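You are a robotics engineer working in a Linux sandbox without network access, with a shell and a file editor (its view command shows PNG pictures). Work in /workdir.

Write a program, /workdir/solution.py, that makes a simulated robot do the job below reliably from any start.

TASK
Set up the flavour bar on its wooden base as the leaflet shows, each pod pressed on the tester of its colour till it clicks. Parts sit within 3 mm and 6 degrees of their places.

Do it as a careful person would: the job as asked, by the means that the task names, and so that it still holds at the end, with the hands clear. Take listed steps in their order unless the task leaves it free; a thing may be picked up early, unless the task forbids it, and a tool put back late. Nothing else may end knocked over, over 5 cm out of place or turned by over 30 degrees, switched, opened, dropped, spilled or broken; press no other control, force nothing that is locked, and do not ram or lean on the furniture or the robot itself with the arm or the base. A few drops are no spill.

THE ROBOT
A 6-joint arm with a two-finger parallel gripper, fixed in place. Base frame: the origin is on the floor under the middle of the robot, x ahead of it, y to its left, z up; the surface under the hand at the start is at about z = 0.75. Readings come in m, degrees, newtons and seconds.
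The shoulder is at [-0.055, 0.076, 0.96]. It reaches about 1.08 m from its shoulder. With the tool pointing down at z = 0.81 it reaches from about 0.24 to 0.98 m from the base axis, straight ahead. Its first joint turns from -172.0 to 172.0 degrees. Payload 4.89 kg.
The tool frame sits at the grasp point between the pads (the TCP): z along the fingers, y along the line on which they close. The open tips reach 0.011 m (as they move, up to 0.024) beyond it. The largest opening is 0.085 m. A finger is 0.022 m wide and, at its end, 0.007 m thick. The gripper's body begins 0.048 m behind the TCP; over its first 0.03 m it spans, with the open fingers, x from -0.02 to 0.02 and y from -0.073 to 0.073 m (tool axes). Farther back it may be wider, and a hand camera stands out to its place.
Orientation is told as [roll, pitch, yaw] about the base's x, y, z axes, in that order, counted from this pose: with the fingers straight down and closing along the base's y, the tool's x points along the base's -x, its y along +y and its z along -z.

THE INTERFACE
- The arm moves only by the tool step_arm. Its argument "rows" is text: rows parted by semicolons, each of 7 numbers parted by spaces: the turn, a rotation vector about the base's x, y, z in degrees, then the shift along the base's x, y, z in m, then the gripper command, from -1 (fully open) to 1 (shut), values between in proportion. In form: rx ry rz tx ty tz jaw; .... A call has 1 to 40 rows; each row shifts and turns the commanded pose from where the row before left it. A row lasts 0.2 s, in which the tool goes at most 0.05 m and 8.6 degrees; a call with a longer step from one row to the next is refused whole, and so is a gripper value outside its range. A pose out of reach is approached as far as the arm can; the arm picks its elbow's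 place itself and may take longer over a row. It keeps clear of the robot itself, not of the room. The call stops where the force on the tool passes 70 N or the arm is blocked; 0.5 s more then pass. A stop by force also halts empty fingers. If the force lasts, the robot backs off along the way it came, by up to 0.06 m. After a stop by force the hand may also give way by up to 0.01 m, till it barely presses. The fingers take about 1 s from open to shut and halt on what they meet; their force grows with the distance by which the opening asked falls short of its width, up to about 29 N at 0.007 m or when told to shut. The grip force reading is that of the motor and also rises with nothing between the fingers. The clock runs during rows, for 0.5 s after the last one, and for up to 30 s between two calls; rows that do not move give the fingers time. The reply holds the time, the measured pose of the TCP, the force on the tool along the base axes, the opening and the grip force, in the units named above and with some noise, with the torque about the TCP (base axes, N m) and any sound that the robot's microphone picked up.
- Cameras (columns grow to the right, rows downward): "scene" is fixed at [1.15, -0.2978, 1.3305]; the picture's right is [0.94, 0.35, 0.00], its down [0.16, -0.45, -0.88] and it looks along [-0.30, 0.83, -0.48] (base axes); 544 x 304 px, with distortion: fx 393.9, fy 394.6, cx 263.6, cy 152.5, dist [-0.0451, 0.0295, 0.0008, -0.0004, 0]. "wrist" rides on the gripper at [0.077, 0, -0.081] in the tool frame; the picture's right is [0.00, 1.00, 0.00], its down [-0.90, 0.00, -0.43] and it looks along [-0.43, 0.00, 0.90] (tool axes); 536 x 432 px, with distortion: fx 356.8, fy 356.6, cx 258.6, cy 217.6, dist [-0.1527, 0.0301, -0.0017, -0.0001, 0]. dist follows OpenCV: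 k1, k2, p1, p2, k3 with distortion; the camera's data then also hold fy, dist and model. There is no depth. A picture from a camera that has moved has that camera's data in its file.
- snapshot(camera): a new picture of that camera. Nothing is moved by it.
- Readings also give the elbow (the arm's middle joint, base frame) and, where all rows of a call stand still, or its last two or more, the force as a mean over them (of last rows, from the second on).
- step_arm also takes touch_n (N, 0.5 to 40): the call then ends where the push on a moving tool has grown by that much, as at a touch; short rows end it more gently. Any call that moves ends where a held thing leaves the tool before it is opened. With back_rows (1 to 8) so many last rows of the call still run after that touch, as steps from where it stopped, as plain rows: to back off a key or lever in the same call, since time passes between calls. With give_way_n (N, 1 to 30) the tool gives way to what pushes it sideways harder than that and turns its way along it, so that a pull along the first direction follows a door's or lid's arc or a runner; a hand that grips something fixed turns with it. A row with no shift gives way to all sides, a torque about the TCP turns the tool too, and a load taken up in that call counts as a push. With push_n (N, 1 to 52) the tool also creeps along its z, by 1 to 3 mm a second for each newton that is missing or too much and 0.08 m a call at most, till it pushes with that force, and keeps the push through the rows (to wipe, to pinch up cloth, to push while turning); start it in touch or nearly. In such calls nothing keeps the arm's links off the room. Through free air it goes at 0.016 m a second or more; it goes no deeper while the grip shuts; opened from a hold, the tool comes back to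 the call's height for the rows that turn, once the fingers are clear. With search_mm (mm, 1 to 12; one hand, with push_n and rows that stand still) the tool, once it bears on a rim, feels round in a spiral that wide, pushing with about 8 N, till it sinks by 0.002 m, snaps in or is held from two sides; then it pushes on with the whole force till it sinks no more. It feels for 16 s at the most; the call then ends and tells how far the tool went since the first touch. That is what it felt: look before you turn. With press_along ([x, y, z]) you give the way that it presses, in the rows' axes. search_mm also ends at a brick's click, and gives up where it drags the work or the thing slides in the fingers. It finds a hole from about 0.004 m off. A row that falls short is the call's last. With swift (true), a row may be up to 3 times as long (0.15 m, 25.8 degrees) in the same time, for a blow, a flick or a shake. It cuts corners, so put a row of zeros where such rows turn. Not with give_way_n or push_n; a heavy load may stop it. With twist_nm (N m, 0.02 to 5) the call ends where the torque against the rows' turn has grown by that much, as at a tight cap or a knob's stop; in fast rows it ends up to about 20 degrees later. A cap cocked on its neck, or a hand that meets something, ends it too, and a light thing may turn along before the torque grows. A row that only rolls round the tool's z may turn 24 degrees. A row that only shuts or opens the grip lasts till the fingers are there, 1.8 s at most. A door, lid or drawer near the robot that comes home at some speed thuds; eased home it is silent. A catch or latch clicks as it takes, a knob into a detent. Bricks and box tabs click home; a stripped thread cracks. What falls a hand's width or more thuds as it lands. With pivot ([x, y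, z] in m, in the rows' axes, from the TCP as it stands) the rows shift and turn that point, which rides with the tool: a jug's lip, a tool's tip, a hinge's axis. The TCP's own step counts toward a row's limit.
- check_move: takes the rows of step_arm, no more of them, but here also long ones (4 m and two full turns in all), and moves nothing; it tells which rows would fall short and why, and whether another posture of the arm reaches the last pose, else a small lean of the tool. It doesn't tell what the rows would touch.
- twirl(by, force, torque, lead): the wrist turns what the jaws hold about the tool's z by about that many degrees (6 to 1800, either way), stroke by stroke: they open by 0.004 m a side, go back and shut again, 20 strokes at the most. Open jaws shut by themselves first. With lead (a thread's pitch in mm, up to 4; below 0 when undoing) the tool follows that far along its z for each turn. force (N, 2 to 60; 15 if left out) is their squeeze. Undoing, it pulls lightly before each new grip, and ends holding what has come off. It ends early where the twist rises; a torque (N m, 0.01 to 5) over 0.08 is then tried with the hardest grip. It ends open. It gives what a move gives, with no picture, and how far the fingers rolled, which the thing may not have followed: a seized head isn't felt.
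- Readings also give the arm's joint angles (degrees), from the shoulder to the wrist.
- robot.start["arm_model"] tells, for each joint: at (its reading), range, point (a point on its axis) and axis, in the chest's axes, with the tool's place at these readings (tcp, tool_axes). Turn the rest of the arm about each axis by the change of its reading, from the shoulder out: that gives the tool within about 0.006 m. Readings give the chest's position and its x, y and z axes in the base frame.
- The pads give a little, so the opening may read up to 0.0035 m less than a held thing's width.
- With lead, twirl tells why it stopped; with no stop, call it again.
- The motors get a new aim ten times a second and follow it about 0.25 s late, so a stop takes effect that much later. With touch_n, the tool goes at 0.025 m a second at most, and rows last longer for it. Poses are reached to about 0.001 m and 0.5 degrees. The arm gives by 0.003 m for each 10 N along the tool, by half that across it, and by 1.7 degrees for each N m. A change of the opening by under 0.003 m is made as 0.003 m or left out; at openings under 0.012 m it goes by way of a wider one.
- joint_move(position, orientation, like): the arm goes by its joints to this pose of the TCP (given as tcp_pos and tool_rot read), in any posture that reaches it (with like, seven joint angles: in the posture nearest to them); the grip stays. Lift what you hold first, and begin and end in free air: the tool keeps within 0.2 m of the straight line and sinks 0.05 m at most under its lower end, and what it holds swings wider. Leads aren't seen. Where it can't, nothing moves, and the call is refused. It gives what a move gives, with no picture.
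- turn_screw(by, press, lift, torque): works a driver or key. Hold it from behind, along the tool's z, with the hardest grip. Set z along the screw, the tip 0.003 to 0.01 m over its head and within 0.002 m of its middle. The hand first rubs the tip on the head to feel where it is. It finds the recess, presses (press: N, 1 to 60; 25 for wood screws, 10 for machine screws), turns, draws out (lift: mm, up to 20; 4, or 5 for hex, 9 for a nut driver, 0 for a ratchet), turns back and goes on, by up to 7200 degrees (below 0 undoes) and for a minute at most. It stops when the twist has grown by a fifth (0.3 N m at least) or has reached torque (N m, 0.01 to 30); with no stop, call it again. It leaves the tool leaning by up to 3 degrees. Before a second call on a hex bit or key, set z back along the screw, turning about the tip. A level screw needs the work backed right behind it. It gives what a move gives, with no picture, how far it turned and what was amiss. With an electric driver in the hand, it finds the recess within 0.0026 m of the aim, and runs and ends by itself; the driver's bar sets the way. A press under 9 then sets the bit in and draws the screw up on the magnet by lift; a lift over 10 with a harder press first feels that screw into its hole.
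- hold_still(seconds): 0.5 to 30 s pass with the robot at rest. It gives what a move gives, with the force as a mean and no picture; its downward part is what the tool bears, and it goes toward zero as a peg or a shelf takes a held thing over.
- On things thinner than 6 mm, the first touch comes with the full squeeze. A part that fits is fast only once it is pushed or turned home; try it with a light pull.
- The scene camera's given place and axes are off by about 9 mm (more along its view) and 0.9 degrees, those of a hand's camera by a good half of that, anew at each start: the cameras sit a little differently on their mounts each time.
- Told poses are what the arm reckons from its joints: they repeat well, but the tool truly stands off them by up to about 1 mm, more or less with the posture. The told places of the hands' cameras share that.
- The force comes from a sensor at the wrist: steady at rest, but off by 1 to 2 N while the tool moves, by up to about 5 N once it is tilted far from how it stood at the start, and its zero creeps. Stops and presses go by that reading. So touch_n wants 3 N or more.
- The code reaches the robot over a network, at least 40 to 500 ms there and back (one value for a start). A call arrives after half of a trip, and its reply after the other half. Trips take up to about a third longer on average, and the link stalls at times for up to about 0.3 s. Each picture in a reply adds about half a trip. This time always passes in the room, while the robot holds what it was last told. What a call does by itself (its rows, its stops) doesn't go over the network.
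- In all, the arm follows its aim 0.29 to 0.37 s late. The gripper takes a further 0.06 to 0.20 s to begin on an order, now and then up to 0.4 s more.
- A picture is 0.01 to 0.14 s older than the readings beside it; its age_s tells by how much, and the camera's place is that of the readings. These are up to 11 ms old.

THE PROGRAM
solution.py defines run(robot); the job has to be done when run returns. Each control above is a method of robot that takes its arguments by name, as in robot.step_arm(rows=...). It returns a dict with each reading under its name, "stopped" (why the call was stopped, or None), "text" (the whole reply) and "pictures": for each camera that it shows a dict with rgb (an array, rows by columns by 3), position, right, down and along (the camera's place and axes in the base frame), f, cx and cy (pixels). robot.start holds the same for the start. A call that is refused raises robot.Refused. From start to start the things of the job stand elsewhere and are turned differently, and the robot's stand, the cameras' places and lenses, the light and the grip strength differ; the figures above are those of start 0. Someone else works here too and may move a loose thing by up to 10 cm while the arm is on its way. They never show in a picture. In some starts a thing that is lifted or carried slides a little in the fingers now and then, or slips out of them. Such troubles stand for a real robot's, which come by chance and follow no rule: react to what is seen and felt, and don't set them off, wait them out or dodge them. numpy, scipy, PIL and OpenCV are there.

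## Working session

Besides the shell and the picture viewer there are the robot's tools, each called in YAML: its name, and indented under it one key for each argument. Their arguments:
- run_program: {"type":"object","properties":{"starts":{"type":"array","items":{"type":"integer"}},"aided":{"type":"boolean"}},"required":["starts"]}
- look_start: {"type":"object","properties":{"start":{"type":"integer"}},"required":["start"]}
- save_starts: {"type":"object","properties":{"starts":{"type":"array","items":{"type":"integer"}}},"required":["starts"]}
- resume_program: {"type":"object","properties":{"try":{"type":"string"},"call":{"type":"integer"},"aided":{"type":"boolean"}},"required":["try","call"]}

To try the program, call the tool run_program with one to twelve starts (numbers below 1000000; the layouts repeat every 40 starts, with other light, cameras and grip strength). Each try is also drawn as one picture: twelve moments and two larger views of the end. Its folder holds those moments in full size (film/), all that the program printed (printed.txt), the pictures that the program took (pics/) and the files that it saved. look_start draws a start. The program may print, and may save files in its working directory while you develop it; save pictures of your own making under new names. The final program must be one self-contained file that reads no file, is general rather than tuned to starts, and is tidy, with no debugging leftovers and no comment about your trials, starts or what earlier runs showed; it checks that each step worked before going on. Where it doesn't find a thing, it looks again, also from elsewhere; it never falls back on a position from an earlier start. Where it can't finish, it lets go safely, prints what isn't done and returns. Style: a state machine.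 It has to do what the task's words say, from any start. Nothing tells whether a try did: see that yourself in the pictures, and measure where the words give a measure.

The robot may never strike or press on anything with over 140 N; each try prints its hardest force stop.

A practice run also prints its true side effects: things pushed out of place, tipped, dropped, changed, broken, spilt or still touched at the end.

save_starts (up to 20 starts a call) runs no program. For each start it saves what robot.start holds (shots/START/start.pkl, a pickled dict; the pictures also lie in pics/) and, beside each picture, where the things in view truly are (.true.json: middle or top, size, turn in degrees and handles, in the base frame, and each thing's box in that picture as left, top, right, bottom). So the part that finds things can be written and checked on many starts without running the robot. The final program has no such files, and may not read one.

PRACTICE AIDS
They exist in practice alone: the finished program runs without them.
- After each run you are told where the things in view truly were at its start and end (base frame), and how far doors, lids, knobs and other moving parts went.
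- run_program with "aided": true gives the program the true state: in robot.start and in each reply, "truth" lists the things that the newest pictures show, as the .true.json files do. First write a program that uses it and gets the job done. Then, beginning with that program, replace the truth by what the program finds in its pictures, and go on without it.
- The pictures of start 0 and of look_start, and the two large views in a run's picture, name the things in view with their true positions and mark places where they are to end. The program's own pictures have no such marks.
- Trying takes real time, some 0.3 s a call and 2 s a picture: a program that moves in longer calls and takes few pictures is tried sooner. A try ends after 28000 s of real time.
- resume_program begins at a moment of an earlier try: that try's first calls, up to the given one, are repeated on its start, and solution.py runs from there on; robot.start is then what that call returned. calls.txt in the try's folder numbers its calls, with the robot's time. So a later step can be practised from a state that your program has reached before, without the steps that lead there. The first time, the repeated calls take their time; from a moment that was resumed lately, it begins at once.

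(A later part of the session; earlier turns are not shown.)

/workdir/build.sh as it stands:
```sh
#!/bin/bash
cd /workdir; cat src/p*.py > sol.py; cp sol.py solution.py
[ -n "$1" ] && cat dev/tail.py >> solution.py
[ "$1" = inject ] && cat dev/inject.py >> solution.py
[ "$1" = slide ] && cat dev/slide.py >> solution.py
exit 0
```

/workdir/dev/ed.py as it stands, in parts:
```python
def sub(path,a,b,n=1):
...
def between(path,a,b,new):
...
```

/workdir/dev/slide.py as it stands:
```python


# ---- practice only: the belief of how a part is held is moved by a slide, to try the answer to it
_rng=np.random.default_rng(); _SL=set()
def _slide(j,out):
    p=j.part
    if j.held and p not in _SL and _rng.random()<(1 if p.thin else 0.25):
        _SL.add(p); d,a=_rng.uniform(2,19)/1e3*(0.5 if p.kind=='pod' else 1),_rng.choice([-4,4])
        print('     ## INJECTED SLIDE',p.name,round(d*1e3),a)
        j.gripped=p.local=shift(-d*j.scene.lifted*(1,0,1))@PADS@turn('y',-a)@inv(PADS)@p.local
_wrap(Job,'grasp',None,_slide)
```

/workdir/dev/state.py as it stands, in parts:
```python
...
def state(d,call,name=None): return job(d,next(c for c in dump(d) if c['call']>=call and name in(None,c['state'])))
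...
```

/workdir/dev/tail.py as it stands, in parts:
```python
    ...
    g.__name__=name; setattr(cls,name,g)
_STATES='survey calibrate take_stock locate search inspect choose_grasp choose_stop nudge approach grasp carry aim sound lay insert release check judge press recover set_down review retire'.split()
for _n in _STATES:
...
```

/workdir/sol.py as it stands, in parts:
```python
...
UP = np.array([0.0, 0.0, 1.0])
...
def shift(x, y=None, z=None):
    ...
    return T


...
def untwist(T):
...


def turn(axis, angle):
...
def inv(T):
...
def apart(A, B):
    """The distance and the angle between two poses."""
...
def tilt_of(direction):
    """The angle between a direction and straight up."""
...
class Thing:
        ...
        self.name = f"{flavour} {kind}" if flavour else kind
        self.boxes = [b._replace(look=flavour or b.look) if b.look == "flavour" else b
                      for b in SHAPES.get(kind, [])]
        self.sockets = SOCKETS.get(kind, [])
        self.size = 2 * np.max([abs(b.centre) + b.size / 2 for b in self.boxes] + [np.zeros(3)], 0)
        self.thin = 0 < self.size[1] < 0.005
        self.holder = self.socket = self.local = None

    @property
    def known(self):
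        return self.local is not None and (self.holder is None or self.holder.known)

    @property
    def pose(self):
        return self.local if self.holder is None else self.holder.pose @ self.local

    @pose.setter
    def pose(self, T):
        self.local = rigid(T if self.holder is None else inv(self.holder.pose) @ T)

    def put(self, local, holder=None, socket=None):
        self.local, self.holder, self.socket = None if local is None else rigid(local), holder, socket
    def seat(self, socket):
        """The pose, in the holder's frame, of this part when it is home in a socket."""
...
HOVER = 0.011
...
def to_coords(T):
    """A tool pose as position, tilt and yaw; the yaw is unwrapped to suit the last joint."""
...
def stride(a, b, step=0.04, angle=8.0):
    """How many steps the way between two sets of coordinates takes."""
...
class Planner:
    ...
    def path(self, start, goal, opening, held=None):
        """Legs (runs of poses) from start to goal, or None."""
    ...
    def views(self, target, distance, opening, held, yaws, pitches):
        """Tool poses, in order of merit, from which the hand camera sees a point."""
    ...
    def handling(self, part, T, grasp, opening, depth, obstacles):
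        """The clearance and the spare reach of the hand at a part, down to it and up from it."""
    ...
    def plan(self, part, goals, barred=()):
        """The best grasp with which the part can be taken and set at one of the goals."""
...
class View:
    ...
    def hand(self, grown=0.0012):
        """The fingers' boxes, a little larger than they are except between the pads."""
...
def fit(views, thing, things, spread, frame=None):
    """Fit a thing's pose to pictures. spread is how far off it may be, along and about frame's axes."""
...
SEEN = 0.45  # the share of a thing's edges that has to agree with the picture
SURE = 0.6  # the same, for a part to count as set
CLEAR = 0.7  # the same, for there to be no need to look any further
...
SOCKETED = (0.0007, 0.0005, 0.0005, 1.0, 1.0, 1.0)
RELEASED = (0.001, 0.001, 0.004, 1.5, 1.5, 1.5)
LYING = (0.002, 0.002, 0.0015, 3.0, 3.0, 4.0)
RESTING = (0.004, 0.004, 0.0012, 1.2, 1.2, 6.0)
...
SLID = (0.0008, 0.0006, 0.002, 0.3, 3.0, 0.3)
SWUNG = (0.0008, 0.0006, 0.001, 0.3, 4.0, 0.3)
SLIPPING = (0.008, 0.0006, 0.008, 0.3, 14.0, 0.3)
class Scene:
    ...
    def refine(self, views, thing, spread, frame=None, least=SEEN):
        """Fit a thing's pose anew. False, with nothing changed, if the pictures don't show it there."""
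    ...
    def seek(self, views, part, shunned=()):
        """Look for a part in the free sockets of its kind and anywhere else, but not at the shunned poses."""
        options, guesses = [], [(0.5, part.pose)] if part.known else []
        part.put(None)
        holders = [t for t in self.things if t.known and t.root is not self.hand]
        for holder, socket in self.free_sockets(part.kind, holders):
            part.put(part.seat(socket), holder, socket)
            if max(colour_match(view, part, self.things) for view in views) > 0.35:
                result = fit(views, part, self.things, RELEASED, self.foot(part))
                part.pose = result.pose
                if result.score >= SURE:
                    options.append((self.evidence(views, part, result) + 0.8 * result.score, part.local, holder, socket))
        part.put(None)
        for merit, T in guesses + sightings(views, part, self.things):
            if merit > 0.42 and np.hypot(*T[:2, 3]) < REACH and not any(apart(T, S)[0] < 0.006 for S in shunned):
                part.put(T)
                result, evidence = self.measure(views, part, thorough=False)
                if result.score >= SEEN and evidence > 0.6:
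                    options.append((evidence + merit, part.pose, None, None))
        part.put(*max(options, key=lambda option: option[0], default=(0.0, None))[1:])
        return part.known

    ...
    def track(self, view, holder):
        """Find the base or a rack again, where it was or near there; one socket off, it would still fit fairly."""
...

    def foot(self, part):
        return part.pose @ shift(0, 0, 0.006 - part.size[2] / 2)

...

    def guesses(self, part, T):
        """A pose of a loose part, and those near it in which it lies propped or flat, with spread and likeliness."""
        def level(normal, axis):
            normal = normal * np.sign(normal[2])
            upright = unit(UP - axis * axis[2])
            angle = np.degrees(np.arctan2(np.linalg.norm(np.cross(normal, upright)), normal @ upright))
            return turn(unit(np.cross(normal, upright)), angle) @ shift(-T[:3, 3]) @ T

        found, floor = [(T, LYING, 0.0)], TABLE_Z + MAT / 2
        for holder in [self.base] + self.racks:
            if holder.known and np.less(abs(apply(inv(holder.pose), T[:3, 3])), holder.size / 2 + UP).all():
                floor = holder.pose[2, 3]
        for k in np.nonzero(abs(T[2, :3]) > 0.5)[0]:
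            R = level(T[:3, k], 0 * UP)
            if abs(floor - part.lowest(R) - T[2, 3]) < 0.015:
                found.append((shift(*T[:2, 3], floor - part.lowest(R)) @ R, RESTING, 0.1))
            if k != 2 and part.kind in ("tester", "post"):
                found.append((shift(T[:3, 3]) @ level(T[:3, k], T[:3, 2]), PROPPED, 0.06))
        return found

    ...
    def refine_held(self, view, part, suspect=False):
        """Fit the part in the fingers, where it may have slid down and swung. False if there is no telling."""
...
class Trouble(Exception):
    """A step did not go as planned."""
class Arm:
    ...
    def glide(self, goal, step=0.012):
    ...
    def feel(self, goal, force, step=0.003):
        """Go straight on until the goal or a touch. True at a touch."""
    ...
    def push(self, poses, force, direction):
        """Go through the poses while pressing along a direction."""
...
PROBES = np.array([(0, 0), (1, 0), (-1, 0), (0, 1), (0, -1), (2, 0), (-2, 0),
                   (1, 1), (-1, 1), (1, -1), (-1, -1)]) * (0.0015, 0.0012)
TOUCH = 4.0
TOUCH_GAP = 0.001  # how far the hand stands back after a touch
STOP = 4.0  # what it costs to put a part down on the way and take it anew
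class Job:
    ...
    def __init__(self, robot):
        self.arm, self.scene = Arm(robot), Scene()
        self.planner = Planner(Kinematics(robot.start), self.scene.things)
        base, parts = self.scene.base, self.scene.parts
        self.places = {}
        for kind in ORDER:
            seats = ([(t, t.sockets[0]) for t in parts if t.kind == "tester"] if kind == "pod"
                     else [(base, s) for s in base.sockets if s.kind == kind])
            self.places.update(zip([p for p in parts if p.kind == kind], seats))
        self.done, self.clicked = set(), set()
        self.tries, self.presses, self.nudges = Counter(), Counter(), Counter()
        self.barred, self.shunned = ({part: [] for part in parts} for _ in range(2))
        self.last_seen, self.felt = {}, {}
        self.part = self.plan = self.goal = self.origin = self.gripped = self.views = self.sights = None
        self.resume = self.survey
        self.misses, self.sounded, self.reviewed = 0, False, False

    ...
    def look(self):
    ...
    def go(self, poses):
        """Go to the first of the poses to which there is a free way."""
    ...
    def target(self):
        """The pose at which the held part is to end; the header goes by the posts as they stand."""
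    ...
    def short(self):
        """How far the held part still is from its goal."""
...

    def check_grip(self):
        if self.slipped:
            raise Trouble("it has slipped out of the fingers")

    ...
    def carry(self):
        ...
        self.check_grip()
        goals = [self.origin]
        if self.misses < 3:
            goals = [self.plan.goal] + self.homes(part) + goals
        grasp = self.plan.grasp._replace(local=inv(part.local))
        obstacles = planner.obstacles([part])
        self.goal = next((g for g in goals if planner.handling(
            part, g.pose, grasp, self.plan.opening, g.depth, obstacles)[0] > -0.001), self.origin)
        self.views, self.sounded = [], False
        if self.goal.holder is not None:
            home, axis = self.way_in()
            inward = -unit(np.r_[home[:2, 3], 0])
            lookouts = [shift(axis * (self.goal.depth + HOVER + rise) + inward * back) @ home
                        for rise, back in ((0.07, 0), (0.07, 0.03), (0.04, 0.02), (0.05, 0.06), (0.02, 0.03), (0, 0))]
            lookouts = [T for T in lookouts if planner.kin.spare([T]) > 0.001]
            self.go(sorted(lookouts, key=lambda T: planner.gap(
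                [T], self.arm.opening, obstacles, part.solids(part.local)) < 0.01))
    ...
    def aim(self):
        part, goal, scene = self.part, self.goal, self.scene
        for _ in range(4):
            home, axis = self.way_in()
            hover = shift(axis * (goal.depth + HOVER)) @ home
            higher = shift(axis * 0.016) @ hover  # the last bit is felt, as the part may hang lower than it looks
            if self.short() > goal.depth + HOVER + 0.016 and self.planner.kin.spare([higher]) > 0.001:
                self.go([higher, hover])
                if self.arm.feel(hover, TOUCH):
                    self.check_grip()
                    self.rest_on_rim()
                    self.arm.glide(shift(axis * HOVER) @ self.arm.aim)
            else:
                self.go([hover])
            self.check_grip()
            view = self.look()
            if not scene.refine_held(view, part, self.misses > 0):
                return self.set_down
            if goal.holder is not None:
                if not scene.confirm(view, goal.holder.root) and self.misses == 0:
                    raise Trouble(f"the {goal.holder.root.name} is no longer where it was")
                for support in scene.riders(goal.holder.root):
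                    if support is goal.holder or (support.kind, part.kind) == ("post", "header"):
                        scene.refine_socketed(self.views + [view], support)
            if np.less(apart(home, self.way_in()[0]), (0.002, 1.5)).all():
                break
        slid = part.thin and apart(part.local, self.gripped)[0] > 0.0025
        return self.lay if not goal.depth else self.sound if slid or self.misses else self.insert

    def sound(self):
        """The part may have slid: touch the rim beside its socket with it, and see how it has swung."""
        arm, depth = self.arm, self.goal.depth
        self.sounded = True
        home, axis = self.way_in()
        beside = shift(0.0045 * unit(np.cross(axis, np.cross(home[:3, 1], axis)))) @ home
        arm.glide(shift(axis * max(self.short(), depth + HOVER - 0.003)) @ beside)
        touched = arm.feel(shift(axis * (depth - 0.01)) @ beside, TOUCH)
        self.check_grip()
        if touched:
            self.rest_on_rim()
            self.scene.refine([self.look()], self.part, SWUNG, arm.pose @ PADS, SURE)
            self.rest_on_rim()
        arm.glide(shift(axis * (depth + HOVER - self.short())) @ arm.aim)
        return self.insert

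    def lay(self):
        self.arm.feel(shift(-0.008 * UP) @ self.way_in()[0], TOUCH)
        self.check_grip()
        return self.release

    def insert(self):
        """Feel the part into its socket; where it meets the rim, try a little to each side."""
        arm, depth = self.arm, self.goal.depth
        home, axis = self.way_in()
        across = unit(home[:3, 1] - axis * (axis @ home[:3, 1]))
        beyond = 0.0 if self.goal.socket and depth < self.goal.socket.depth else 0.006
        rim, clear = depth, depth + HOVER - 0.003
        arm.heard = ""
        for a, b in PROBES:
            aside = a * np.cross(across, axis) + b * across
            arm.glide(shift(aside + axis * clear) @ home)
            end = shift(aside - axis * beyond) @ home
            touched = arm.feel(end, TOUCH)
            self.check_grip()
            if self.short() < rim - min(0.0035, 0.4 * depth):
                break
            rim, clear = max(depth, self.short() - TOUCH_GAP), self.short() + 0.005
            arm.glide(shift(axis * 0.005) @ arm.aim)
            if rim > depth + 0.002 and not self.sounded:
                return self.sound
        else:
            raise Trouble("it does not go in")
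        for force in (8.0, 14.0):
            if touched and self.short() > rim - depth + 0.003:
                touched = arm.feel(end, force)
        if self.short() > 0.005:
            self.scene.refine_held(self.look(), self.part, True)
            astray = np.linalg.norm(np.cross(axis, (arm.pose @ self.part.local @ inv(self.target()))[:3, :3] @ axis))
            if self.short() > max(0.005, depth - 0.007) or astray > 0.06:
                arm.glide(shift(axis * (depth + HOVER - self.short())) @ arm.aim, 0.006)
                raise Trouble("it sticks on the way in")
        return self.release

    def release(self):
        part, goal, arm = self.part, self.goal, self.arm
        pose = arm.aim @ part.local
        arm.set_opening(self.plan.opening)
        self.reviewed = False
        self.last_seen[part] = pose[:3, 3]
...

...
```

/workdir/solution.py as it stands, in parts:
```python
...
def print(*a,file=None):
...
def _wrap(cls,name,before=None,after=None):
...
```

```bash
cd /workdir && cp sol.py dev/sol_v020.py && cat dev/ed.py && python3 - <<'E'
import sys; sys.path.insert(0,'dev')
from ed import *
between('p6_job.py','    def sound(self):','    def lay(self):','''    def square_up(self):
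        """A flat part may have slid and swung: press its lower edge on a level top, and feel how low it hangs."""
        part, arm, scene = self.part, self.arm, self.scene
        self.squared = True
        stands = [shift(UP * self.goal.depth) @ self.target() @ shift(0, side, 0) for side in (0.005, -0.005)]
        if part.kind == "header" and self.goal.holder is scene.base:
            stands = [rack.pose @ shift(0, -0.02, part.size[2] / 2) @ turn("z", flip)
                      for rack in scene.racks for flip in (0, 180)]
        grasp, obstacles = self.plan.grasp._replace(local=inv(self.gripped)), self.planner.obstacles([part])
        stands = [T for T in stands if self.planner.handling(part, T, grasp, grasp.width, 0.02, obstacles)[0] > 0]
        if not stands:
            return self.insert
        stand = min(stands, key=lambda T: stride(to_coords(arm.aim), to_coords(T @ grasp.local)))
        tool = stand @ grasp.local
        self.go(shift(UP * rise) @ tool for rise in (0.06, 0.045, 0.034))
        arm.feel(shift(-0.01 * UP) @ tool, TOUCH)
        arm.push([arm.aim] * 5, 20.0, -UP)
        arm.glide(shift(UP * (arm.pose[2, 3] - tool[2, 3] + 0.014)) @ tool)
        touched = arm.feel(shift(-0.015 * UP) @ tool, TOUCH, SLOW)
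        self.check_grip()
        if not touched:
            raise Trouble("its lower edge was not felt")
        scene.hand.put(arm.aim)
        part.pose = shift(UP * TOUCH_GAP) @ stand
        arm.glide(shift(UP * HOVER) @ arm.aim)
        scene.refine([self.look()], part, SQUARED, least=SURE)
        return self.aim

''')
sub('p6_job.py','''        slid = part.thin and apart(part.local, self.gripped)[0] > 0.0025
        return self.lay if not goal.depth else self.sound if slid or self.misses else self.insert
''','''        if not goal.depth:
            return self.lay
        in_doubt = self.misses or self.origin.socket is None or np.greater(apart(part.local, self.gripped), (0.0025, 2.5)).any()
        return self.square_up if in_doubt and self.by_faces and not self.squared else self.insert
''')
sub('p6_job.py','''            if not scene.refine_held(view, part, self.misses > 0):
                return self.set_down
            if goal.holder is not None:''','''            if not self.squared and not scene.refine_held(view, part, self.misses > 0):
                return self.set_down
            if goal.holder is not None:''')
sub('p6_job.py','self.views, self.sounded = [], False','self.views, self.squared = [], False')
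sub('p6_job.py','self.misses, self.sounded, self.reviewed','self.misses, self.squared, self.reviewed')
sub('p6_job.py','''    def check_grip(self):''','''    @property
    def by_faces(self):
        """Whether the part is a flat one, held by its faces, between which it swings at a light push."""
        return self.plan.grasp.width < 0.005

    def check_grip(self):''')
between('p6_job.py','''        for a, b in PROBES:''','''    def release(self):''','''        for a, b in PROBES:
            aside = a * np.cross(across, axis) + b * across
            arm.glide(shift(aside + axis * clear) @ home)
            end = shift(aside - axis * beyond) @ home
            touched = arm.feel(end, TOUCH, SLOW if self.squared else 2 * SLOW)
            self.check_grip()
            if self.short() < rim - (0.006 if self.by_faces else min(0.0035, 0.4 * depth)):
                break
            rim, clear = max(depth, self.short() - TOUCH_GAP), self.short() + 0.005
            arm.glide(shift(axis * 0.005) @ arm.aim)
            if self.by_faces and not self.squared:
                return self.square_up
        else:
            raise Trouble("it does not go in")
        for force in (8.0, 14.0):
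            if touched and self.short() > rim - depth + 0.003:
                touched = arm.feel(end, force)
        amiss = self.by_faces and beyond and not touched  # it has swung aside instead of reaching the bottom
        if self.short() > 0.005:
            self.scene.refine_held(self.look(), self.part, True)
            astray = np.linalg.norm(np.cross(axis, (arm.pose @ self.part.local @ inv(self.target()))[:3, :3] @ axis))
            amiss = self.short() > max(0.005, depth - 0.007) or astray > 0.06
        if amiss:
            arm.glide(shift(axis * (depth + HOVER - self.short())) @ arm.aim, 0.006)
            raise Trouble("it sticks on the way in")
        return self.release

''')
sub('p6_job.py','TOUCH_GAP = 0.001','SLOW = 0.0015  # the length of a row where a touch has to be gentle\nTOUCH_GAP = 0.001')
sub('p4_scene.py','SWUNG = (0.0008, 0.0006, 0.001, 0.3, 4.0, 0.3)','SQUARED = (0.0015, 0.0006, 0.0006, 0.3, 0.5, 0.3)')
sub('p4_scene.py','LYING = (','LEANING = (0.001, 0.001, 0.0007, 4.0, 4.0, 1.5)\nLYING = (')
between('p4_scene.py','    def foot(self, part):','    def guesses(self','''    def fit_socketed(self, views, part, spread):
        """Fit a part in its socket: upright if it can be, else leaning as far as the play allows."""
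        before = part.local
        part.local = part.seat(part.socket) @ turn("z", 180 * (before[0, 0] < 0))
        foot = part.pose @ shift(0, 0, 0.006 - part.size[2] / 2)
        upright = fit(views, part, self.things, spread, foot)
        if upright.score >= CLEAR:
            return upright
        options = [fit(views, part, self.things, LEANING, foot)]
        if tilt_of(before[:3, 2]) > 2:
            seat, part.local = part.local, before
            options.append(fit(views, part, self.things, SOCKETED, foot))
            part.local = seat
        leaning = max(options, key=lambda result: result.score)
        return leaning if leaning.score > max(SURE, upright.score + 0.15) else upright

    def refine_socketed(self, views, part, released=False):
        """Fit a part that stands in a socket, where it may stand proud if just released."""
        result = self.fit_socketed(views, part, RELEASED if released else SOCKETED)
        if result.score >= (SURE if released else SEEN):
            part.pose = result.pose
        return result.score >= (SURE if released else SEEN)

''')
sub('p4_scene.py','result = fit(views, part, self.things, RELEASED, self.foot(part))','result = self.fit_socketed(views, part, RELEASED)')
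sub('/workdir/dev/tail.py','aim sound lay','aim square_up lay')
E
grep -n "foot(\|sounded\|SWUNG\|rest_on_rim" src/*.py; cat dev/slsum.py; grep -n "def feel" -A3 src/p5_arm.py; python3 dev/sumr.py runs/019_* 2>/dev/null | grep -i "plate\|header" | head -70 | cut -c1-110
```

```text
def sub(path,a,b,n=1):
    path='/workdir/src/'+path if not path.startswith('/') else path
    s=open(path).read(); assert a in s,(path,a); assert n!=1 or s.count(a)==1,('many',a); open(path,'w').write(s.replace(a,b))
def between(path,a,b,new):
    path='/workdir/src/'+path if not path.startswith('/') else path
    s=open(path).read(); i=s.index(a); j=s.index(b,i+1) if b else len(s); open(path,'w').write(s[:i]+new+s[j:])
src/p6_job.py:169:    def rest_on_rim(self):
src/p6_job.py:447:                    self.rest_on_rim()
import sys,re
for d in sys.argv[1:]:
    L=open(d+'/trace.txt').read()
    for m in re.finditer(r'## INJECTED SLIDE (.*)\n',L):
        rest=L[m.end():]; e=re.search(r'\] (JUDGE|SEARCH|LOCATE)',rest); rest=rest[:e.start()] if e else rest[:3000]; out=[]
        for l in rest.split('\n'):
            k=re.search(r'\[(\d+)\] (CARRY|SOUND|INSERT|RELEASE|RECOVER)',l)
            if k: out.append(k[2][0:3]+(k[1] if k[2]=='CARRY' else ''))
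            k=re.search(r'feel ([\d.]+) (\w+).*short ([-\d.]+)',l)
            if k and not(k[2]=='False' and 'INS' not in out): out.append(('' if k[1]=='4.0' else 'F')+'%.0f'%float(k[3])+('' if k[2]=='True' else 'n'))
        print(d.split('start')[1],m[1],'|',' '.join(out)[:170],e and e[1])
58:    def feel(self, goal, force, step=0.003):
59-        """Go straight on until the goal or a touch. True at a touch."""
60-        start = self.aim
61-        if self.follow(line(start, goal, step)[1:], touch_n=force):
[357] header w4 t0/1 0.5 chk.88 z0.9 REVIEW REVIEW <The flavour bar is set up.> <calls 381 pics 110 cpu 140 c>
[440] header w4 t10/10 6.5 +5.6 +5.3 chk.00 z-1.4 REVIEW REVIEW <The flavour bar is set up.> <calls 469 pics 1
[342] header w4 t0/1 0.3 chk.99 z-0.7 REVIEW REVIEW <The flavour bar is set up.> <calls 370 pics 106 cpu 93 cl
[422] header w4 t15/15 0.3 chk.00 z-0.5 REVIEW REVIEW <The flavour bar is set up.> <calls 454 pics 130 cpu 157
[344] header w4 t10/11 0.2 chk.94 z-0.1 REVIEW REVIEW <The flavour bar is set up.> <calls 372 pics 107 cpu 158
[396] header w4 t0/1 0.8 chk.00 z-0.2 REVIEW REVIEW <The flavour bar is set up.> <calls 420 pics 119 cpu 228 c
[418] header w4 t20/19 -0.7 chk.00 z-0.1 REVIEW REVIEW <The flavour bar is set up.> <calls 442 pics 124 cpu 13
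[342] header w4 t0/1 !stopped in row 6: the held thi <stopped in row 6: the held t> SEARCH
[358] header w4 t0/1 32.8 +-3.6 chk.43 z2.1 <it is not in its socket> SEARCH <it is not where it was seen> SEA
[411] header w4 t35/14 0.3 chk.88 z0.7 REVIEW REVIEW <The flavour bar is set up.> <calls 435 pics 128 cpu 175 
[731] header w4 t0/1 -0.2 chk.85 z-0.7 <tobacco pod, menthol pod> <calls 749 pics 298 cpu 1491 >
[361] header w4 t5/5 0.8 chk.00 z0.8 REVIEW REVIEW <The flavour bar is set up.> <calls 389 pics 112 cpu 145 c>
[453] header w4 t15/14 1.4 chk.96 z0.2 REVIEW REVIEW <The flavour bar is set up.> <calls 477 pics 141 cpu 209 
[549] header w4 t25/25 -0.4 chk.00 z0.6 REVIEW REVIEW <The flavour bar is set up.> <calls 573 pics 157 cpu 207
```

```bash
cd /workdir && export OMP_NUM_THREADS=1; cat > dev/thin.py <<'E'

# ---- practice only: leave out the testers and the pods
def _skip(j,out):
    for p in j.scene.parts:
        if p.kind in ('tester','pod'): j.tries[p]=99
_wrap(Job,'take_stock',None,_skip)
E
sed -i 's/^\[ "$1" = slide \].*/&\n[ "$1" = thin ] \&\& cat dev\/slide.py dev\/thin.py >> solution.py/' build.sh; sed -i 's/CARRY|SOUND|INSERT/CARRY|SOUND|SQUARE_UP|INSERT/' dev/slsum.py; ./build.sh thin; cat > /tmp/g.py <<'E'
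import sys; sys.path[:0]=['/workdir','/workdir/dev']
from state import *
import sol as S
np.set_printoptions(suppress=True,precision=1,linewidth=200)
d='/workdir/runs/020_start21'
j=state(d,712,'locate'); 
for v in views(j,d,712,3)+views(j,d,775,3):
    j.scene.hand.put(v.tool); j.scene.track(v,j.part.root)
    r=j.scene.fit_socketed([v],j.part,S.SOCKETED); print(v.call,round(r.score,2),r.count,S.untwist(S.inv(j.part.pose)@r.pose)*[1e3,1e3,1e3,1,1,1])
E
python3 /tmp/g.py
```

```text
713 0.8 36 [-9.6  0.  -0.6 -0.  -7.5  0.1]
715 0.73 66 [-9.5  0.5 -0.6 -0.3 -7.8 -0.2]
717 0.74 66 [-9.3  0.3 -0.6 -0.3 -7.4 -0. ]
776 0.81 44 [-9.   0.8 -0.6 -0.7 -7.3 -0. ]
778 0.84 66 [-9.4  0.6 -0.6 -0.4 -7.7 -0. ]
780 0.81 66 [-9.2  0.4 -0.6 -0.4 -7.4  0. ]
```

run_program:
  starts: [8,21,3,54,50,25,0,36]
  aided: true

```text
start 8: the program ran to its end; ended at 532 s after 263 calls; force stops 0; side effects: none; picture: runs/021_start8/film.png
truly, at the start (base frame, m): flavour bar base middle [0.718, 0.558, 0.765], turned -36.0 degrees; tobacco plate middle [0.857, 0.309, 0.78], turned -50.0 degrees; tobacco tester middle [0.534, 0.741, 0.796], turned -45.0 degrees; menthol plate middle [0.799, 0.38, 0.78], turned -50.0 degrees; menthol tester middle [0.599, 0.676, 0.796], turned -45.0 degrees; vanilla plate middle [0.887, 0.274, 0.78], turned -50.0 degrees; vanilla tester middle [0.502, 0.774, 0.796], turned -45.0 degrees; cherry plate middle [0.828, 0.345, 0.78], turned -50.0 degrees; cherry tester middle [0.567, 0.709, 0.796], turned -45.0 degrees; grooved post middle [0.853, 0.394, 0.834], turned -50.0 degrees; grooved post middle [0.911, 0.325, 0.834], turned -50.0 degrees; header board middle [0.927, 0.397, 0.788], turned -50.0 degrees; tobacco pod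 middle [0.552, 0.629, 0.781], turned -45.0 degrees; menthol pod middle [0.519, 0.661, 0.781], turned -45.0 degrees; vanilla pod middle [0.49, 0.627, 0.756], turned -148.0 degrees; cherry pod middle [0.549, 0.804, 0.759], turned -157.0 degrees
truly, at the end (base frame, m): flavour bar base middle [0.718, 0.558, 0.765], turned -36.0 degrees; tobacco plate middle [0.631, 0.571, 0.787], turned -36.0 degrees; tobacco tester middle [0.534, 0.741, 0.796], turned -45.0 degrees; menthol plate middle [0.674, 0.541, 0.787], turned -36.0 degrees; menthol tester middle [0.599, 0.676, 0.796], turned -45.0 degrees; vanilla plate middle [0.716, 0.51, 0.787], turned -36.0 degrees; vanilla tester middle [0.502, 0.774, 0.796], turned -45.0 degrees; cherry plate middle [0.758, 0.48, 0.787], turned -36.0 degrees; cherry tester middle [0.567, 0.709, 0.796], turned -45.0 degrees; grooved post middle [0.811, 0.538, 0.835], turned -36.0 degrees; grooved post middle [0.669, 0.641, 0.835], turned -36.0 degrees; header board middle [0.739, 0.589, 0.903], turned 144.0 degrees; tobacco pod middle [0.552, 0.629, 0.781], turned -45.0 degrees; menthol pod middle [0.519, 0.661, 0.781], turned -45.0 degrees; vanilla pod middle [0.49, 0.627, 0.756], turned -148.0 degrees; cherry pod middle [0.549, 0.804, 0.759], turned -157.0 degrees
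header: it sticks on the way in
header: it was set down
Not done: tobacco tester, menthol tester, vanilla tester, cherry tester, tobacco pod, menthol pod, vanilla pod, cherry pod
calls 264 pics 68 cpu 37 clock 531.7

start 21: the program ran to its end; ended at 1110 s after 636 calls; force stops 0; side effects: bar header on the floor; picture: runs/021_start21/film.png
truly, at the start (base frame, m): flavour bar base middle [0.789, 0.469, 0.765], turned 130.0 degrees; tobacco plate middle [0.923, 0.228, 0.78], turned -49.0 degrees; tobacco tester middle [0.605, 0.671, 0.796], turned -45.0 degrees; menthol plate middle [0.863, 0.297, 0.78], turned -49.0 degrees; menthol tester middle [0.67, 0.606, 0.796], turned -45.0 degrees; vanilla plate middle [0.954, 0.194, 0.78], turned -49.0 degrees; vanilla tester middle [0.572, 0.703, 0.796], turned -45.0 degrees; cherry plate middle [0.893, 0.263, 0.78], turned -49.0 degrees; cherry tester middle [0.638, 0.638, 0.796], turned -45.0 degrees; grooved post middle [0.917, 0.313, 0.834], turned -49.0 degrees; grooved post middle [0.976, 0.245, 0.834], turned -49.0 degrees; header board middle [0.991, 0.318, 0.788], turned -49.0 degrees; tobacco pod middle [0.531, 0.589, 0.756], turned 45.0 degrees; menthol pod middle [0.594, 0.521, 0.756], turned -120.0 degrees; vanilla pod middle [0.558, 0.623, 0.781], turned -45.0 degrees; cherry pod middle [0.473, 0.636, 0.756], turned 103.0 degrees
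truly, at the end (base frame, m): flavour bar base middle [0.79, 0.47, 0.765], turned 130.0 degrees; tobacco plate middle [0.871, 0.436, 0.787], turned -50.0 degrees; tobacco tester middle [0.605, 0.671, 0.796], turned -45.0 degrees; menthol plate middle [0.837, 0.476, 0.787], turned -50.0 degrees; menthol tester middle [0.67, 0.606, 0.796], turned -45.0 degrees; vanilla plate middle [0.804, 0.515, 0.787], turned 131.0 degrees; vanilla tester middle [0.572, 0.703, 0.796], turned -45.0 degrees; cherry plate middle [0.739, 0.257, 0.787], turned 26.0 degrees; cherry tester middle [0.638, 0.638, 0.796], turned -45.0 degrees; grooved post middle [0.686, 0.277, 0.838], turned 25.0 degrees; grooved post middle [0.766, 0.315, 0.85], turned 25.0 degrees; tobacco pod middle [0.531, 0.589, 0.756], turned 45.0 degrees; menthol pod middle [0.594, 0.521, 0.756], turned -120.0 degrees; vanilla pod middle [0.558, 0.623, 0.781], turned -45.0 degrees; cherry pod middle [0.473, 0.636, 0.756], turned 103.0 degrees; sign holder middle [0.737, 0.318, 0.773], turned 26.0 degrees
vanilla plate: the hand has met something on its way
cherry plate: the plate rack is not to be seen
cherry plate: the plate rack is not to be seen
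cherry plate: the plate rack is not to be seen
cherry plate: the plate rack is not to be seen
cherry plate: the plate rack is not to be seen
cherry plate: the plate rack is not to be seen
cherry plate: the plate rack is not to be seen
cherry plate: the plate rack is not to be seen
cherry plate: the plate rack is not to be seen
cherry plate: the plate rack is not to be seen
cherry plate: the plate rack is not to be seen
cherry plate: the plate rack is not to be seen
cherry plate: the plate rack is not to be seen
cherry plate: the plate rack is not to be seen
cherry plate: the plate rack is not to be seen
post: the plate rack is not to be seen
post: the plate rack is not to be seen
post: the plate rack is not to be seen
post: the plate rack is not to be seen
post: the plate rack is not to be seen
post: the plate rack is not to be seen
post: the plate rack is not to be seen
post: the plate rack is not to be seen
post: the plate rack is not to be seen
post: the plate rack is not to be seen
post: the plate rack is not to be seen
post: the plate rack is not to be seen
post: the plate rack is not to be seen
post: the plate rack is not to be seen
post: the plate rack is not to be seen
post: the plate rack is not to be seen
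post: the plate rack is not to be seen
post: the plate rack is not to be seen
post: the plate rack is not to be seen
post: the plate rack is not to be seen
post: the plate rack is not to be seen
post: the plate rack is not to be seen
post: the plate rack is not to be seen
post: the plate rack is not to be seen
post: the plate rack is not to be seen
post: the plate rack is not to be seen
post: the plate rack is not to be seen
post: the plate rack is not to be seen
post: the plate rack is not to be seen
post: the plate rack is not to be seen
vanilla plate: it is not in its socket
vanilla plate: it does not go in
Not done: cherry plate, tobacco tester, menthol tester, vanilla tester, cherry tester, tobacco pod, menthol pod, vanilla pod, cherry pod, post, post, header
calls 637 pics 237 cpu 195 clock 1109.5

start 3: the program ran to its end; ended at 964 s after 499 calls; force stops 0; side effects: none; picture: runs/021_start3/film.png
truly, at the start (base frame, m): flavour bar base middle [0.725, 0.488, 0.765], turned 139.0 degrees; tobacco plate middle [0.868, 0.24, 0.78], turned -39.0 degrees; tobacco tester middle [0.535, 0.67, 0.796], turned -45.0 degrees; menthol plate middle [0.796, 0.298, 0.78], turned -39.0 degrees; menthol tester middle [0.6, 0.605, 0.796], turned -45.0 degrees; vanilla plate middle [0.903, 0.211, 0.78], turned -39.0 degrees; vanilla tester middle [0.502, 0.703, 0.796], turned -45.0 degrees; cherry plate middle [0.832, 0.269, 0.78], turned -39.0 degrees; cherry tester middle [0.567, 0.638, 0.796], turned -45.0 degrees; grooved post middle [0.847, 0.323, 0.834], turned -39.0 degrees; grooved post middle [0.917, 0.266, 0.834], turned -39.0 degrees; header board middle [0.919, 0.34, 0.788], turned -39.0 degrees; tobacco pod middle [0.577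, 0.501, 0.759], turned -123.0 degrees; menthol pod middle [0.518, 0.526, 0.756], turned -158.0 degrees; vanilla pod middle [0.487, 0.623, 0.781], turned -45.0 degrees; cherry pod middle [0.405, 0.638, 0.756], turned 13.0 degrees
truly, at the end (base frame, m): flavour bar base middle [0.725, 0.488, 0.765], turned 139.0 degrees; tobacco plate middle [0.81, 0.467, 0.787], turned 139.0 degrees; tobacco tester middle [0.535, 0.67, 0.796], turned -45.0 degrees; menthol plate middle [0.77, 0.501, 0.787], turned 139.0 degrees; menthol tester middle [0.6, 0.605, 0.796], turned -45.0 degrees; vanilla plate middle [0.732, 0.535, 0.787], turned 139.0 degrees; vanilla tester middle [0.502, 0.703, 0.796], turned -45.0 degrees; cherry plate middle [0.693, 0.57, 0.787], turned -41.0 degrees; cherry tester middle [0.567, 0.638, 0.796], turned -45.0 degrees; grooved post middle [0.634, 0.517, 0.835], turned -41.0 degrees; grooved post middle [0.766, 0.401, 0.835], turned -41.0 degrees; header board middle [0.699, 0.459, 0.903], turned 139.0 degrees; tobacco pod middle [0.577, 0.501, 0.759], turned -123.0 degrees; menthol pod middle [0.518, 0.526, 0.756], turned -158.0 degrees; vanilla pod middle [0.487, 0.623, 0.781], turned -45.0 degrees; cherry pod middle [0.405, 0.638, 0.756], turned 13.0 degrees
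menthol plate: it does not go in
menthol plate: it does not go in
menthol plate: it does not go in
cherry plate: stopped in row 9: the held thing left the tool; the commanded pose is now the measured one
cherry plate: it does not go in
Not done: tobacco tester, menthol tester, vanilla tester, cherry tester, tobacco pod, menthol pod, vanilla pod, cherry pod
calls 500 pics 95 cpu 53 clock 963.0

start 54: the program ran to its end; ended at 438 s after 266 calls; force stops 0; side effects: none; picture: runs/021_start54/film.png
truly, at the start (base frame, m): flavour bar base middle [0.722, 0.387, 0.764], turned -120.0 degrees; tobacco plate middle [0.892, 0.199, 0.78], turned -45.0 degrees; tobacco tester middle [0.57, 0.635, 0.796], turned -45.0 degrees; menthol plate middle [0.827, 0.264, 0.78], turned -45.0 degrees; menthol tester middle [0.635, 0.57, 0.796], turned -45.0 degrees; vanilla plate middle [0.925, 0.167, 0.78], turned -45.0 degrees; vanilla tester middle [0.537, 0.668, 0.796], turned -45.0 degrees; cherry plate middle [0.86, 0.232, 0.78], turned -45.0 degrees; cherry tester middle [0.602, 0.602, 0.796], turned -45.0 degrees; grooved post middle [0.88, 0.284, 0.834], turned -45.0 degrees; grooved post middle [0.944, 0.22, 0.834], turned -45.0 degrees; header board middle [0.954, 0.293, 0.788], turned -45.0 degrees; tobacco pod middle [0.645, 0.488, 0.759], turned 136.0 degrees; menthol pod middle [0.555, 0.555, 0.781], turned -45.0 degrees; vanilla pod middle [0.672, 0.535, 0.759], turned -174.0 degrees; cherry pod middle [0.44, 0.599, 0.756], turned -128.0 degrees
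truly, at the end (base frame, m): flavour bar base middle [0.722, 0.387, 0.764], turned -120.0 degrees; tobacco plate middle [0.726, 0.474, 0.787], turned -119.0 degrees; tobacco tester middle [0.57, 0.635, 0.796], turned -45.0 degrees; menthol plate middle [0.7, 0.429, 0.786], turned -120.0 degrees; menthol tester middle [0.635, 0.57, 0.796], turned -45.0 degrees; vanilla plate middle [0.674, 0.384, 0.785], turned -120.0 degrees; vanilla tester middle [0.537, 0.668, 0.796], turned -45.0 degrees; cherry plate middle [0.649, 0.338, 0.784], turned -120.0 degrees; cherry tester middle [0.602, 0.602, 0.796], turned -45.0 degrees; grooved post middle [0.798, 0.444, 0.835], turned -120.0 degrees; grooved post middle [0.711, 0.29, 0.833], turned -120.0 degrees; header board middle [0.753, 0.364, 0.902], turned -120.0 degrees; tobacco pod middle [0.645, 0.488, 0.759], turned 136.0 degrees; menthol pod middle [0.555, 0.555, 0.781], turned -45.0 degrees; vanilla pod middle [0.672, 0.535, 0.759], turned -174.0 degrees; cherry pod middle [0.44, 0.599, 0.756], turned -128.0 degrees
truly, parts that move: puff tester's pump knob slides from 0 (shut) to 78 (open) mm: -0 at the start, -0 to -0 on the way, -0 at the end; blister cover turns from 0 (shut) to 120 (open) degrees: -0 at the start, -0 to -0 on the way, -0 at the end
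vanilla plate: it does not go in
Not done: tobacco tester, menthol tester, vanilla tester, cherry tester, tobacco pod, menthol pod, vanilla pod, cherry pod
calls 267 pics 63 cpu 20 clock 438.0

start 50: the program ran to its end; ended at 571 s after 288 calls; force stops 0; side effects: none; picture: runs/021_start50/film.png
truly, at the start (base frame, m): flavour bar base middle [0.72, 0.344, 0.764], turned -76.0 degrees; tobacco plate middle [0.928, 0.164, 0.78], turned -45.0 degrees; tobacco tester middle [0.605, 0.6, 0.796], turned -45.0 degrees; menthol plate middle [0.863, 0.229, 0.78], turned -45.0 degrees; menthol tester middle [0.67, 0.535, 0.796], turned -45.0 degrees; vanilla plate middle [0.96, 0.132, 0.78], turned -45.0 degrees; vanilla tester middle [0.573, 0.632, 0.796], turned -45.0 degrees; cherry plate middle [0.895, 0.197, 0.78], turned -45.0 degrees; cherry tester middle [0.638, 0.567, 0.796], turned -45.0 degrees; grooved post middle [0.916, 0.249, 0.834], turned -45.0 degrees; grooved post middle [0.979, 0.185, 0.834], turned -45.0 degrees; header board middle [0.989, 0.258, 0.788], turned -45.0 degrees; tobacco pod middle [0.623, 0.487, 0.781], turned -45.0 degrees; menthol pod middle [0.534, 0.507, 0.756], turned 140.0 degrees; vanilla pod middle [0.558, 0.552, 0.781], turned -45.0 degrees; cherry pod middle [0.729, 0.551, 0.759], turned 26.0 degrees
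truly, at the end (base frame, m): flavour bar base middle [0.717, 0.349, 0.764], turned -76.0 degrees; tobacco plate middle [0.659, 0.414, 0.787], turned -76.0 degrees; tobacco tester middle [0.605, 0.6, 0.796], turned -45.0 degrees; menthol plate middle [0.672, 0.364, 0.786], turned -76.0 degrees; menthol tester middle [0.67, 0.535, 0.796], turned -45.0 degrees; vanilla plate middle [0.684, 0.314, 0.785], turned -76.0 degrees; vanilla tester middle [0.573, 0.632, 0.796], turned -45.0 degrees; cherry plate middle [0.697, 0.263, 0.785], turned -76.0 degrees; cherry tester middle [0.638, 0.567, 0.796], turned -45.0 degrees; grooved post middle [0.732, 0.443, 0.836], turned -76.0 degrees; grooved post middle [0.775, 0.272, 0.834], turned -76.0 degrees; header board middle [0.753, 0.356, 0.902], turned -76.0 degrees; tobacco pod middle [0.623, 0.487, 0.781], turned -45.0 degrees; menthol pod middle [0.534, 0.507, 0.756], turned 140.0 degrees; vanilla pod middle [0.558, 0.552, 0.781], turned -45.0 degrees; cherry pod middle [0.729, 0.551, 0.759], turned 26.0 degrees
cherry plate: stopped in row 7: the held thing left the tool; the commanded pose is now the measured one
Not done: tobacco tester, menthol tester, vanilla tester, cherry tester, tobacco pod, menthol pod, vanilla pod, cherry pod
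calls 289 pics 74 cpu 51 clock 570.4

start 25: the program ran to its end; ended at 1452 s after 742 calls; force stops 0; side effects: none; picture: runs/021_start25/film.png
truly, at the start (base frame, m): flavour bar base middle [0.781, 0.483, 0.765], turned -161.0 degrees; tobacco plate middle [0.928, 0.235, 0.78], turned -45.0 degrees; tobacco tester middle [0.605, 0.671, 0.796], turned -45.0 degrees; menthol plate middle [0.863, 0.3, 0.78], turned -45.0 degrees; menthol tester middle [0.67, 0.606, 0.796], turned -45.0 degrees; vanilla plate middle [0.96, 0.203, 0.78], turned -45.0 degrees; vanilla tester middle [0.572, 0.703, 0.796], turned -45.0 degrees; cherry plate middle [0.895, 0.268, 0.78], turned -45.0 degrees; cherry tester middle [0.638, 0.638, 0.796], turned -45.0 degrees; grooved post middle [0.916, 0.319, 0.834], turned -45.0 degrees; grooved post middle [0.979, 0.256, 0.834], turned -45.0 degrees; header board middle [0.989, 0.329, 0.788], turned -45.0 degrees; tobacco pod middle [0.628, 0.508, 0.759], turned 115.0 degrees; menthol pod middle [0.59, 0.591, 0.781], turned -45.0 degrees; vanilla pod middle [0.558, 0.623, 0.781], turned -45.0 degrees; cherry pod middle [0.527, 0.579, 0.756], turned 168.0 degrees
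truly, at the end (base frame, m): flavour bar base middle [0.773, 0.52, 0.765], turned -142.0 degrees; tobacco plate middle [0.81, 0.599, 0.787], turned 38.0 degrees; tobacco tester middle [0.605, 0.671, 0.796], turned -45.0 degrees; menthol plate middle [0.769, 0.568, 0.787], turned 38.0 degrees; menthol tester middle [0.67, 0.606, 0.796], turned -45.0 degrees; vanilla plate middle [0.728, 0.536, 0.787], turned -142.0 degrees; vanilla tester middle [0.572, 0.703, 0.796], turned -45.0 degrees; cherry plate middle [0.685, 0.43, 0.802], turned -136.0 degrees; cherry tester middle [0.638, 0.638, 0.796], turned -45.0 degrees; grooved post middle [0.586, 0.397, 0.773], turned -135.0 degrees; grooved post middle [0.652, 0.339, 0.838], turned -136.0 degrees; header board middle [0.744, 0.334, 0.805], turned -136.0 degrees; tobacco pod middle [0.628, 0.508, 0.759], turned 115.0 degrees; menthol pod middle [0.59, 0.591, 0.781], turned -45.0 degrees; vanilla pod middle [0.558, 0.623, 0.781], turned -45.0 degrees; cherry pod middle [0.527, 0.579, 0.756], turned 168.0 degrees
vanilla plate: the base has been moved
vanilla plate: stopped in row 3: the held thing left the tool; the commanded pose is now the measured one
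cherry plate: the plate rack is not to be seen
cherry plate: the plate rack is not to be seen
cherry plate: the plate rack is not to be seen
cherry plate: the plate rack is not to be seen
cherry plate: the plate rack is not to be seen
cherry plate: the plate rack is not to be seen
cherry plate: the plate rack is not to be seen
cherry plate: the plate rack is not to be seen
cherry plate: the plate rack is not to be seen
cherry plate: the plate rack is not to be seen
cherry plate: the plate rack is not to be seen
cherry plate: the plate rack is not to be seen
cherry plate: the plate rack is not to be seen
cherry plate: the plate rack is not to be seen
cherry plate: the plate rack is not to be seen
post: the plate rack is not to be seen
post: the plate rack is not to be seen
post: the plate rack is not to be seen
post: the plate rack is not to be seen
post: the plate rack is not to be seen
post: the plate rack is not to be seen
post: the plate rack is not to be seen
post: the plate rack is not to be seen
post: the plate rack is not to be seen
post: the plate rack is not to be seen
post: the plate rack is not to be seen
post: the plate rack is not to be seen
post: the plate rack is not to be seen
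post: the plate rack is not to be seen
post: the plate rack is not to be seen
post: the plate rack is not to be seen
post: the plate rack is not to be seen
post: the plate rack is not to be seen
post: the plate rack is not to be seen
post: the plate rack is not to be seen
post: the plate rack is not to be seen
post: the plate rack is not to be seen
post: the plate rack is not to be seen
post: the plate rack is not to be seen
post: the plate rack is not to be seen
post: the plate rack is not to be seen
post: the plate rack is not to be seen
post: the plate rack is not to be seen
post: the plate rack is not to be seen
post: the plate rack is not to be seen
Not done: cherry plate, tobacco tester, menthol tester, vanilla tester, cherry tester, tobacco pod, menthol pod, vanilla pod, cherry pod, post, post, header
calls 743 pics 256 cpu 197 clock 1451.8

start 0: the program ran to its end; ended at 757 s after 423 calls; force stops 0; side effects: none; picture: runs/021_start0/film.png
truly, at the start (base frame, m): flavour bar base middle [0.723, 0.481, 0.764], turned 30.0 degrees; tobacco plate middle [0.897, 0.281, 0.78], turned -48.0 degrees; tobacco tester middle [0.57, 0.706, 0.796], turned -45.0 degrees; menthol plate middle [0.836, 0.349, 0.78], turned -48.0 degrees; menthol tester middle [0.635, 0.641, 0.796], turned -45.0 degrees; vanilla plate middle [0.928, 0.247, 0.78], turned -48.0 degrees; vanilla tester middle [0.537, 0.738, 0.796], turned -45.0 degrees; cherry plate middle [0.866, 0.315, 0.78], turned -48.0 degrees; cherry tester middle [0.602, 0.673, 0.796], turned -45.0 degrees; grooved post middle [0.89, 0.366, 0.834], turned -48.0 degrees; grooved post middle [0.95, 0.299, 0.834], turned -48.0 degrees; header board middle [0.963, 0.372, 0.788], turned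 -48.0 degrees; tobacco pod middle [0.639, 0.577, 0.759], turned 42.0 degrees; menthol pod middle [0.587, 0.539, 0.758], turned -79.0 degrees; vanilla pod middle [0.523, 0.658, 0.781], turned -45.0 degrees; cherry pod middle [0.647, 0.703, 0.759], turned -39.0 degrees
truly, at the end (base frame, m): flavour bar base middle [0.723, 0.481, 0.764], turned 30.0 degrees; tobacco plate middle [0.675, 0.407, 0.784], turned 30.0 degrees; tobacco tester middle [0.57, 0.706, 0.796], turned -45.0 degrees; menthol plate middle [0.72, 0.433, 0.785], turned 30.0 degrees; menthol tester middle [0.635, 0.641, 0.796], turned -45.0 degrees; vanilla plate middle [0.765, 0.459, 0.786], turned 30.0 degrees; vanilla tester middle [0.537, 0.738, 0.796], turned -45.0 degrees; cherry plate middle [0.809, 0.485, 0.787], turned 30.0 degrees; cherry tester middle [0.602, 0.673, 0.796], turned -45.0 degrees; grooved post middle [0.779, 0.558, 0.836], turned 30.0 degrees; grooved post middle [0.627, 0.469, 0.833], turned -149.0 degrees; header board middle [0.701, 0.512, 0.902], turned 30.0 degrees; tobacco pod middle [0.639, 0.577, 0.759], turned 42.0 degrees; menthol pod middle [0.587, 0.539, 0.758], turned -79.0 degrees; vanilla pod middle [0.523, 0.658, 0.781], turned -45.0 degrees; cherry pod middle [0.647, 0.703, 0.759], turned -39.0 degrees
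post: it does not go in
post: it is not in its socket
header: it sticks on the way in
header: it sticks on the way in
header: it sticks on the way in
header: a pose was out of reach
header: a pose was out of reach
header: a pose was out of reach
header: it was set down
Not done: tobacco tester, menthol tester, vanilla tester, cherry tester, tobacco pod, menthol pod, vanilla pod, cherry pod
calls 424 pics 105 cpu 84 clock 757.4

start 36: the program ran to its end; ended at 394 s after 230 calls; force stops 0; side effects: none; picture: runs/021_start36/film.png
truly, at the start (base frame, m): flavour bar base middle [0.663, 0.478, 0.764], turned -140.0 degrees; tobacco plate middle [0.892, 0.27, 0.78], turned -45.0 degrees; tobacco tester middle [0.57, 0.706, 0.796], turned -45.0 degrees; menthol plate middle [0.827, 0.335, 0.78], turned -45.0 degrees; menthol tester middle [0.635, 0.641, 0.796], turned -45.0 degrees; vanilla plate middle [0.925, 0.238, 0.78], turned -45.0 degrees; vanilla tester middle [0.537, 0.738, 0.796], turned -45.0 degrees; cherry plate middle [0.86, 0.303, 0.78], turned -45.0 degrees; cherry tester middle [0.602, 0.673, 0.796], turned -45.0 degrees; grooved post middle [0.88, 0.355, 0.834], turned -45.0 degrees; grooved post middle [0.944, 0.291, 0.834], turned -45.0 degrees; header board middle [0.954, 0.365, 0.788], turned -45.0 degrees; tobacco pod middle [0.587, 0.593, 0.781], turned -45.0 degrees; menthol pod middle [0.566, 0.553, 0.756], turned -144.0 degrees; vanilla pod middle [0.522, 0.659, 0.781], turned -45.0 degrees; cherry pod middle [0.437, 0.675, 0.756], turned -167.0 degrees
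truly, at the end (base frame, m): flavour bar base middle [0.663, 0.478, 0.764], turned -140.0 degrees; tobacco plate middle [0.696, 0.559, 0.787], turned -140.0 degrees; tobacco tester middle [0.57, 0.706, 0.796], turned -45.0 degrees; menthol plate middle [0.657, 0.526, 0.786], turned -140.0 degrees; menthol tester middle [0.635, 0.641, 0.796], turned -45.0 degrees; vanilla plate middle [0.617, 0.492, 0.785], turned -140.0 degrees; vanilla tester middle [0.537, 0.738, 0.796], turned -45.0 degrees; cherry plate middle [0.577, 0.458, 0.784], turned -140.0 degrees; cherry tester middle [0.602, 0.673, 0.796], turned -45.0 degrees; grooved post middle [0.62, 0.392, 0.833], turned -140.0 degrees; grooved post middle [0.753, 0.505, 0.835], turned -140.0 degrees; header board middle [0.685, 0.448, 0.902], turned 40.0 degrees; tobacco pod middle [0.587, 0.593, 0.781], turned -45.0 degrees; menthol pod middle [0.566, 0.553, 0.756], turned -144.0 degrees; vanilla pod middle [0.522, 0.659, 0.781], turned -45.0 degrees; cherry pod middle [0.437, 0.675, 0.756], turned -167.0 degrees
Not done: tobacco tester, menthol tester, vanilla tester, cherry tester, tobacco pod, menthol pod, vanilla pod, cherry pod
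calls 231 pics 59 cpu 20 clock 393.4
```

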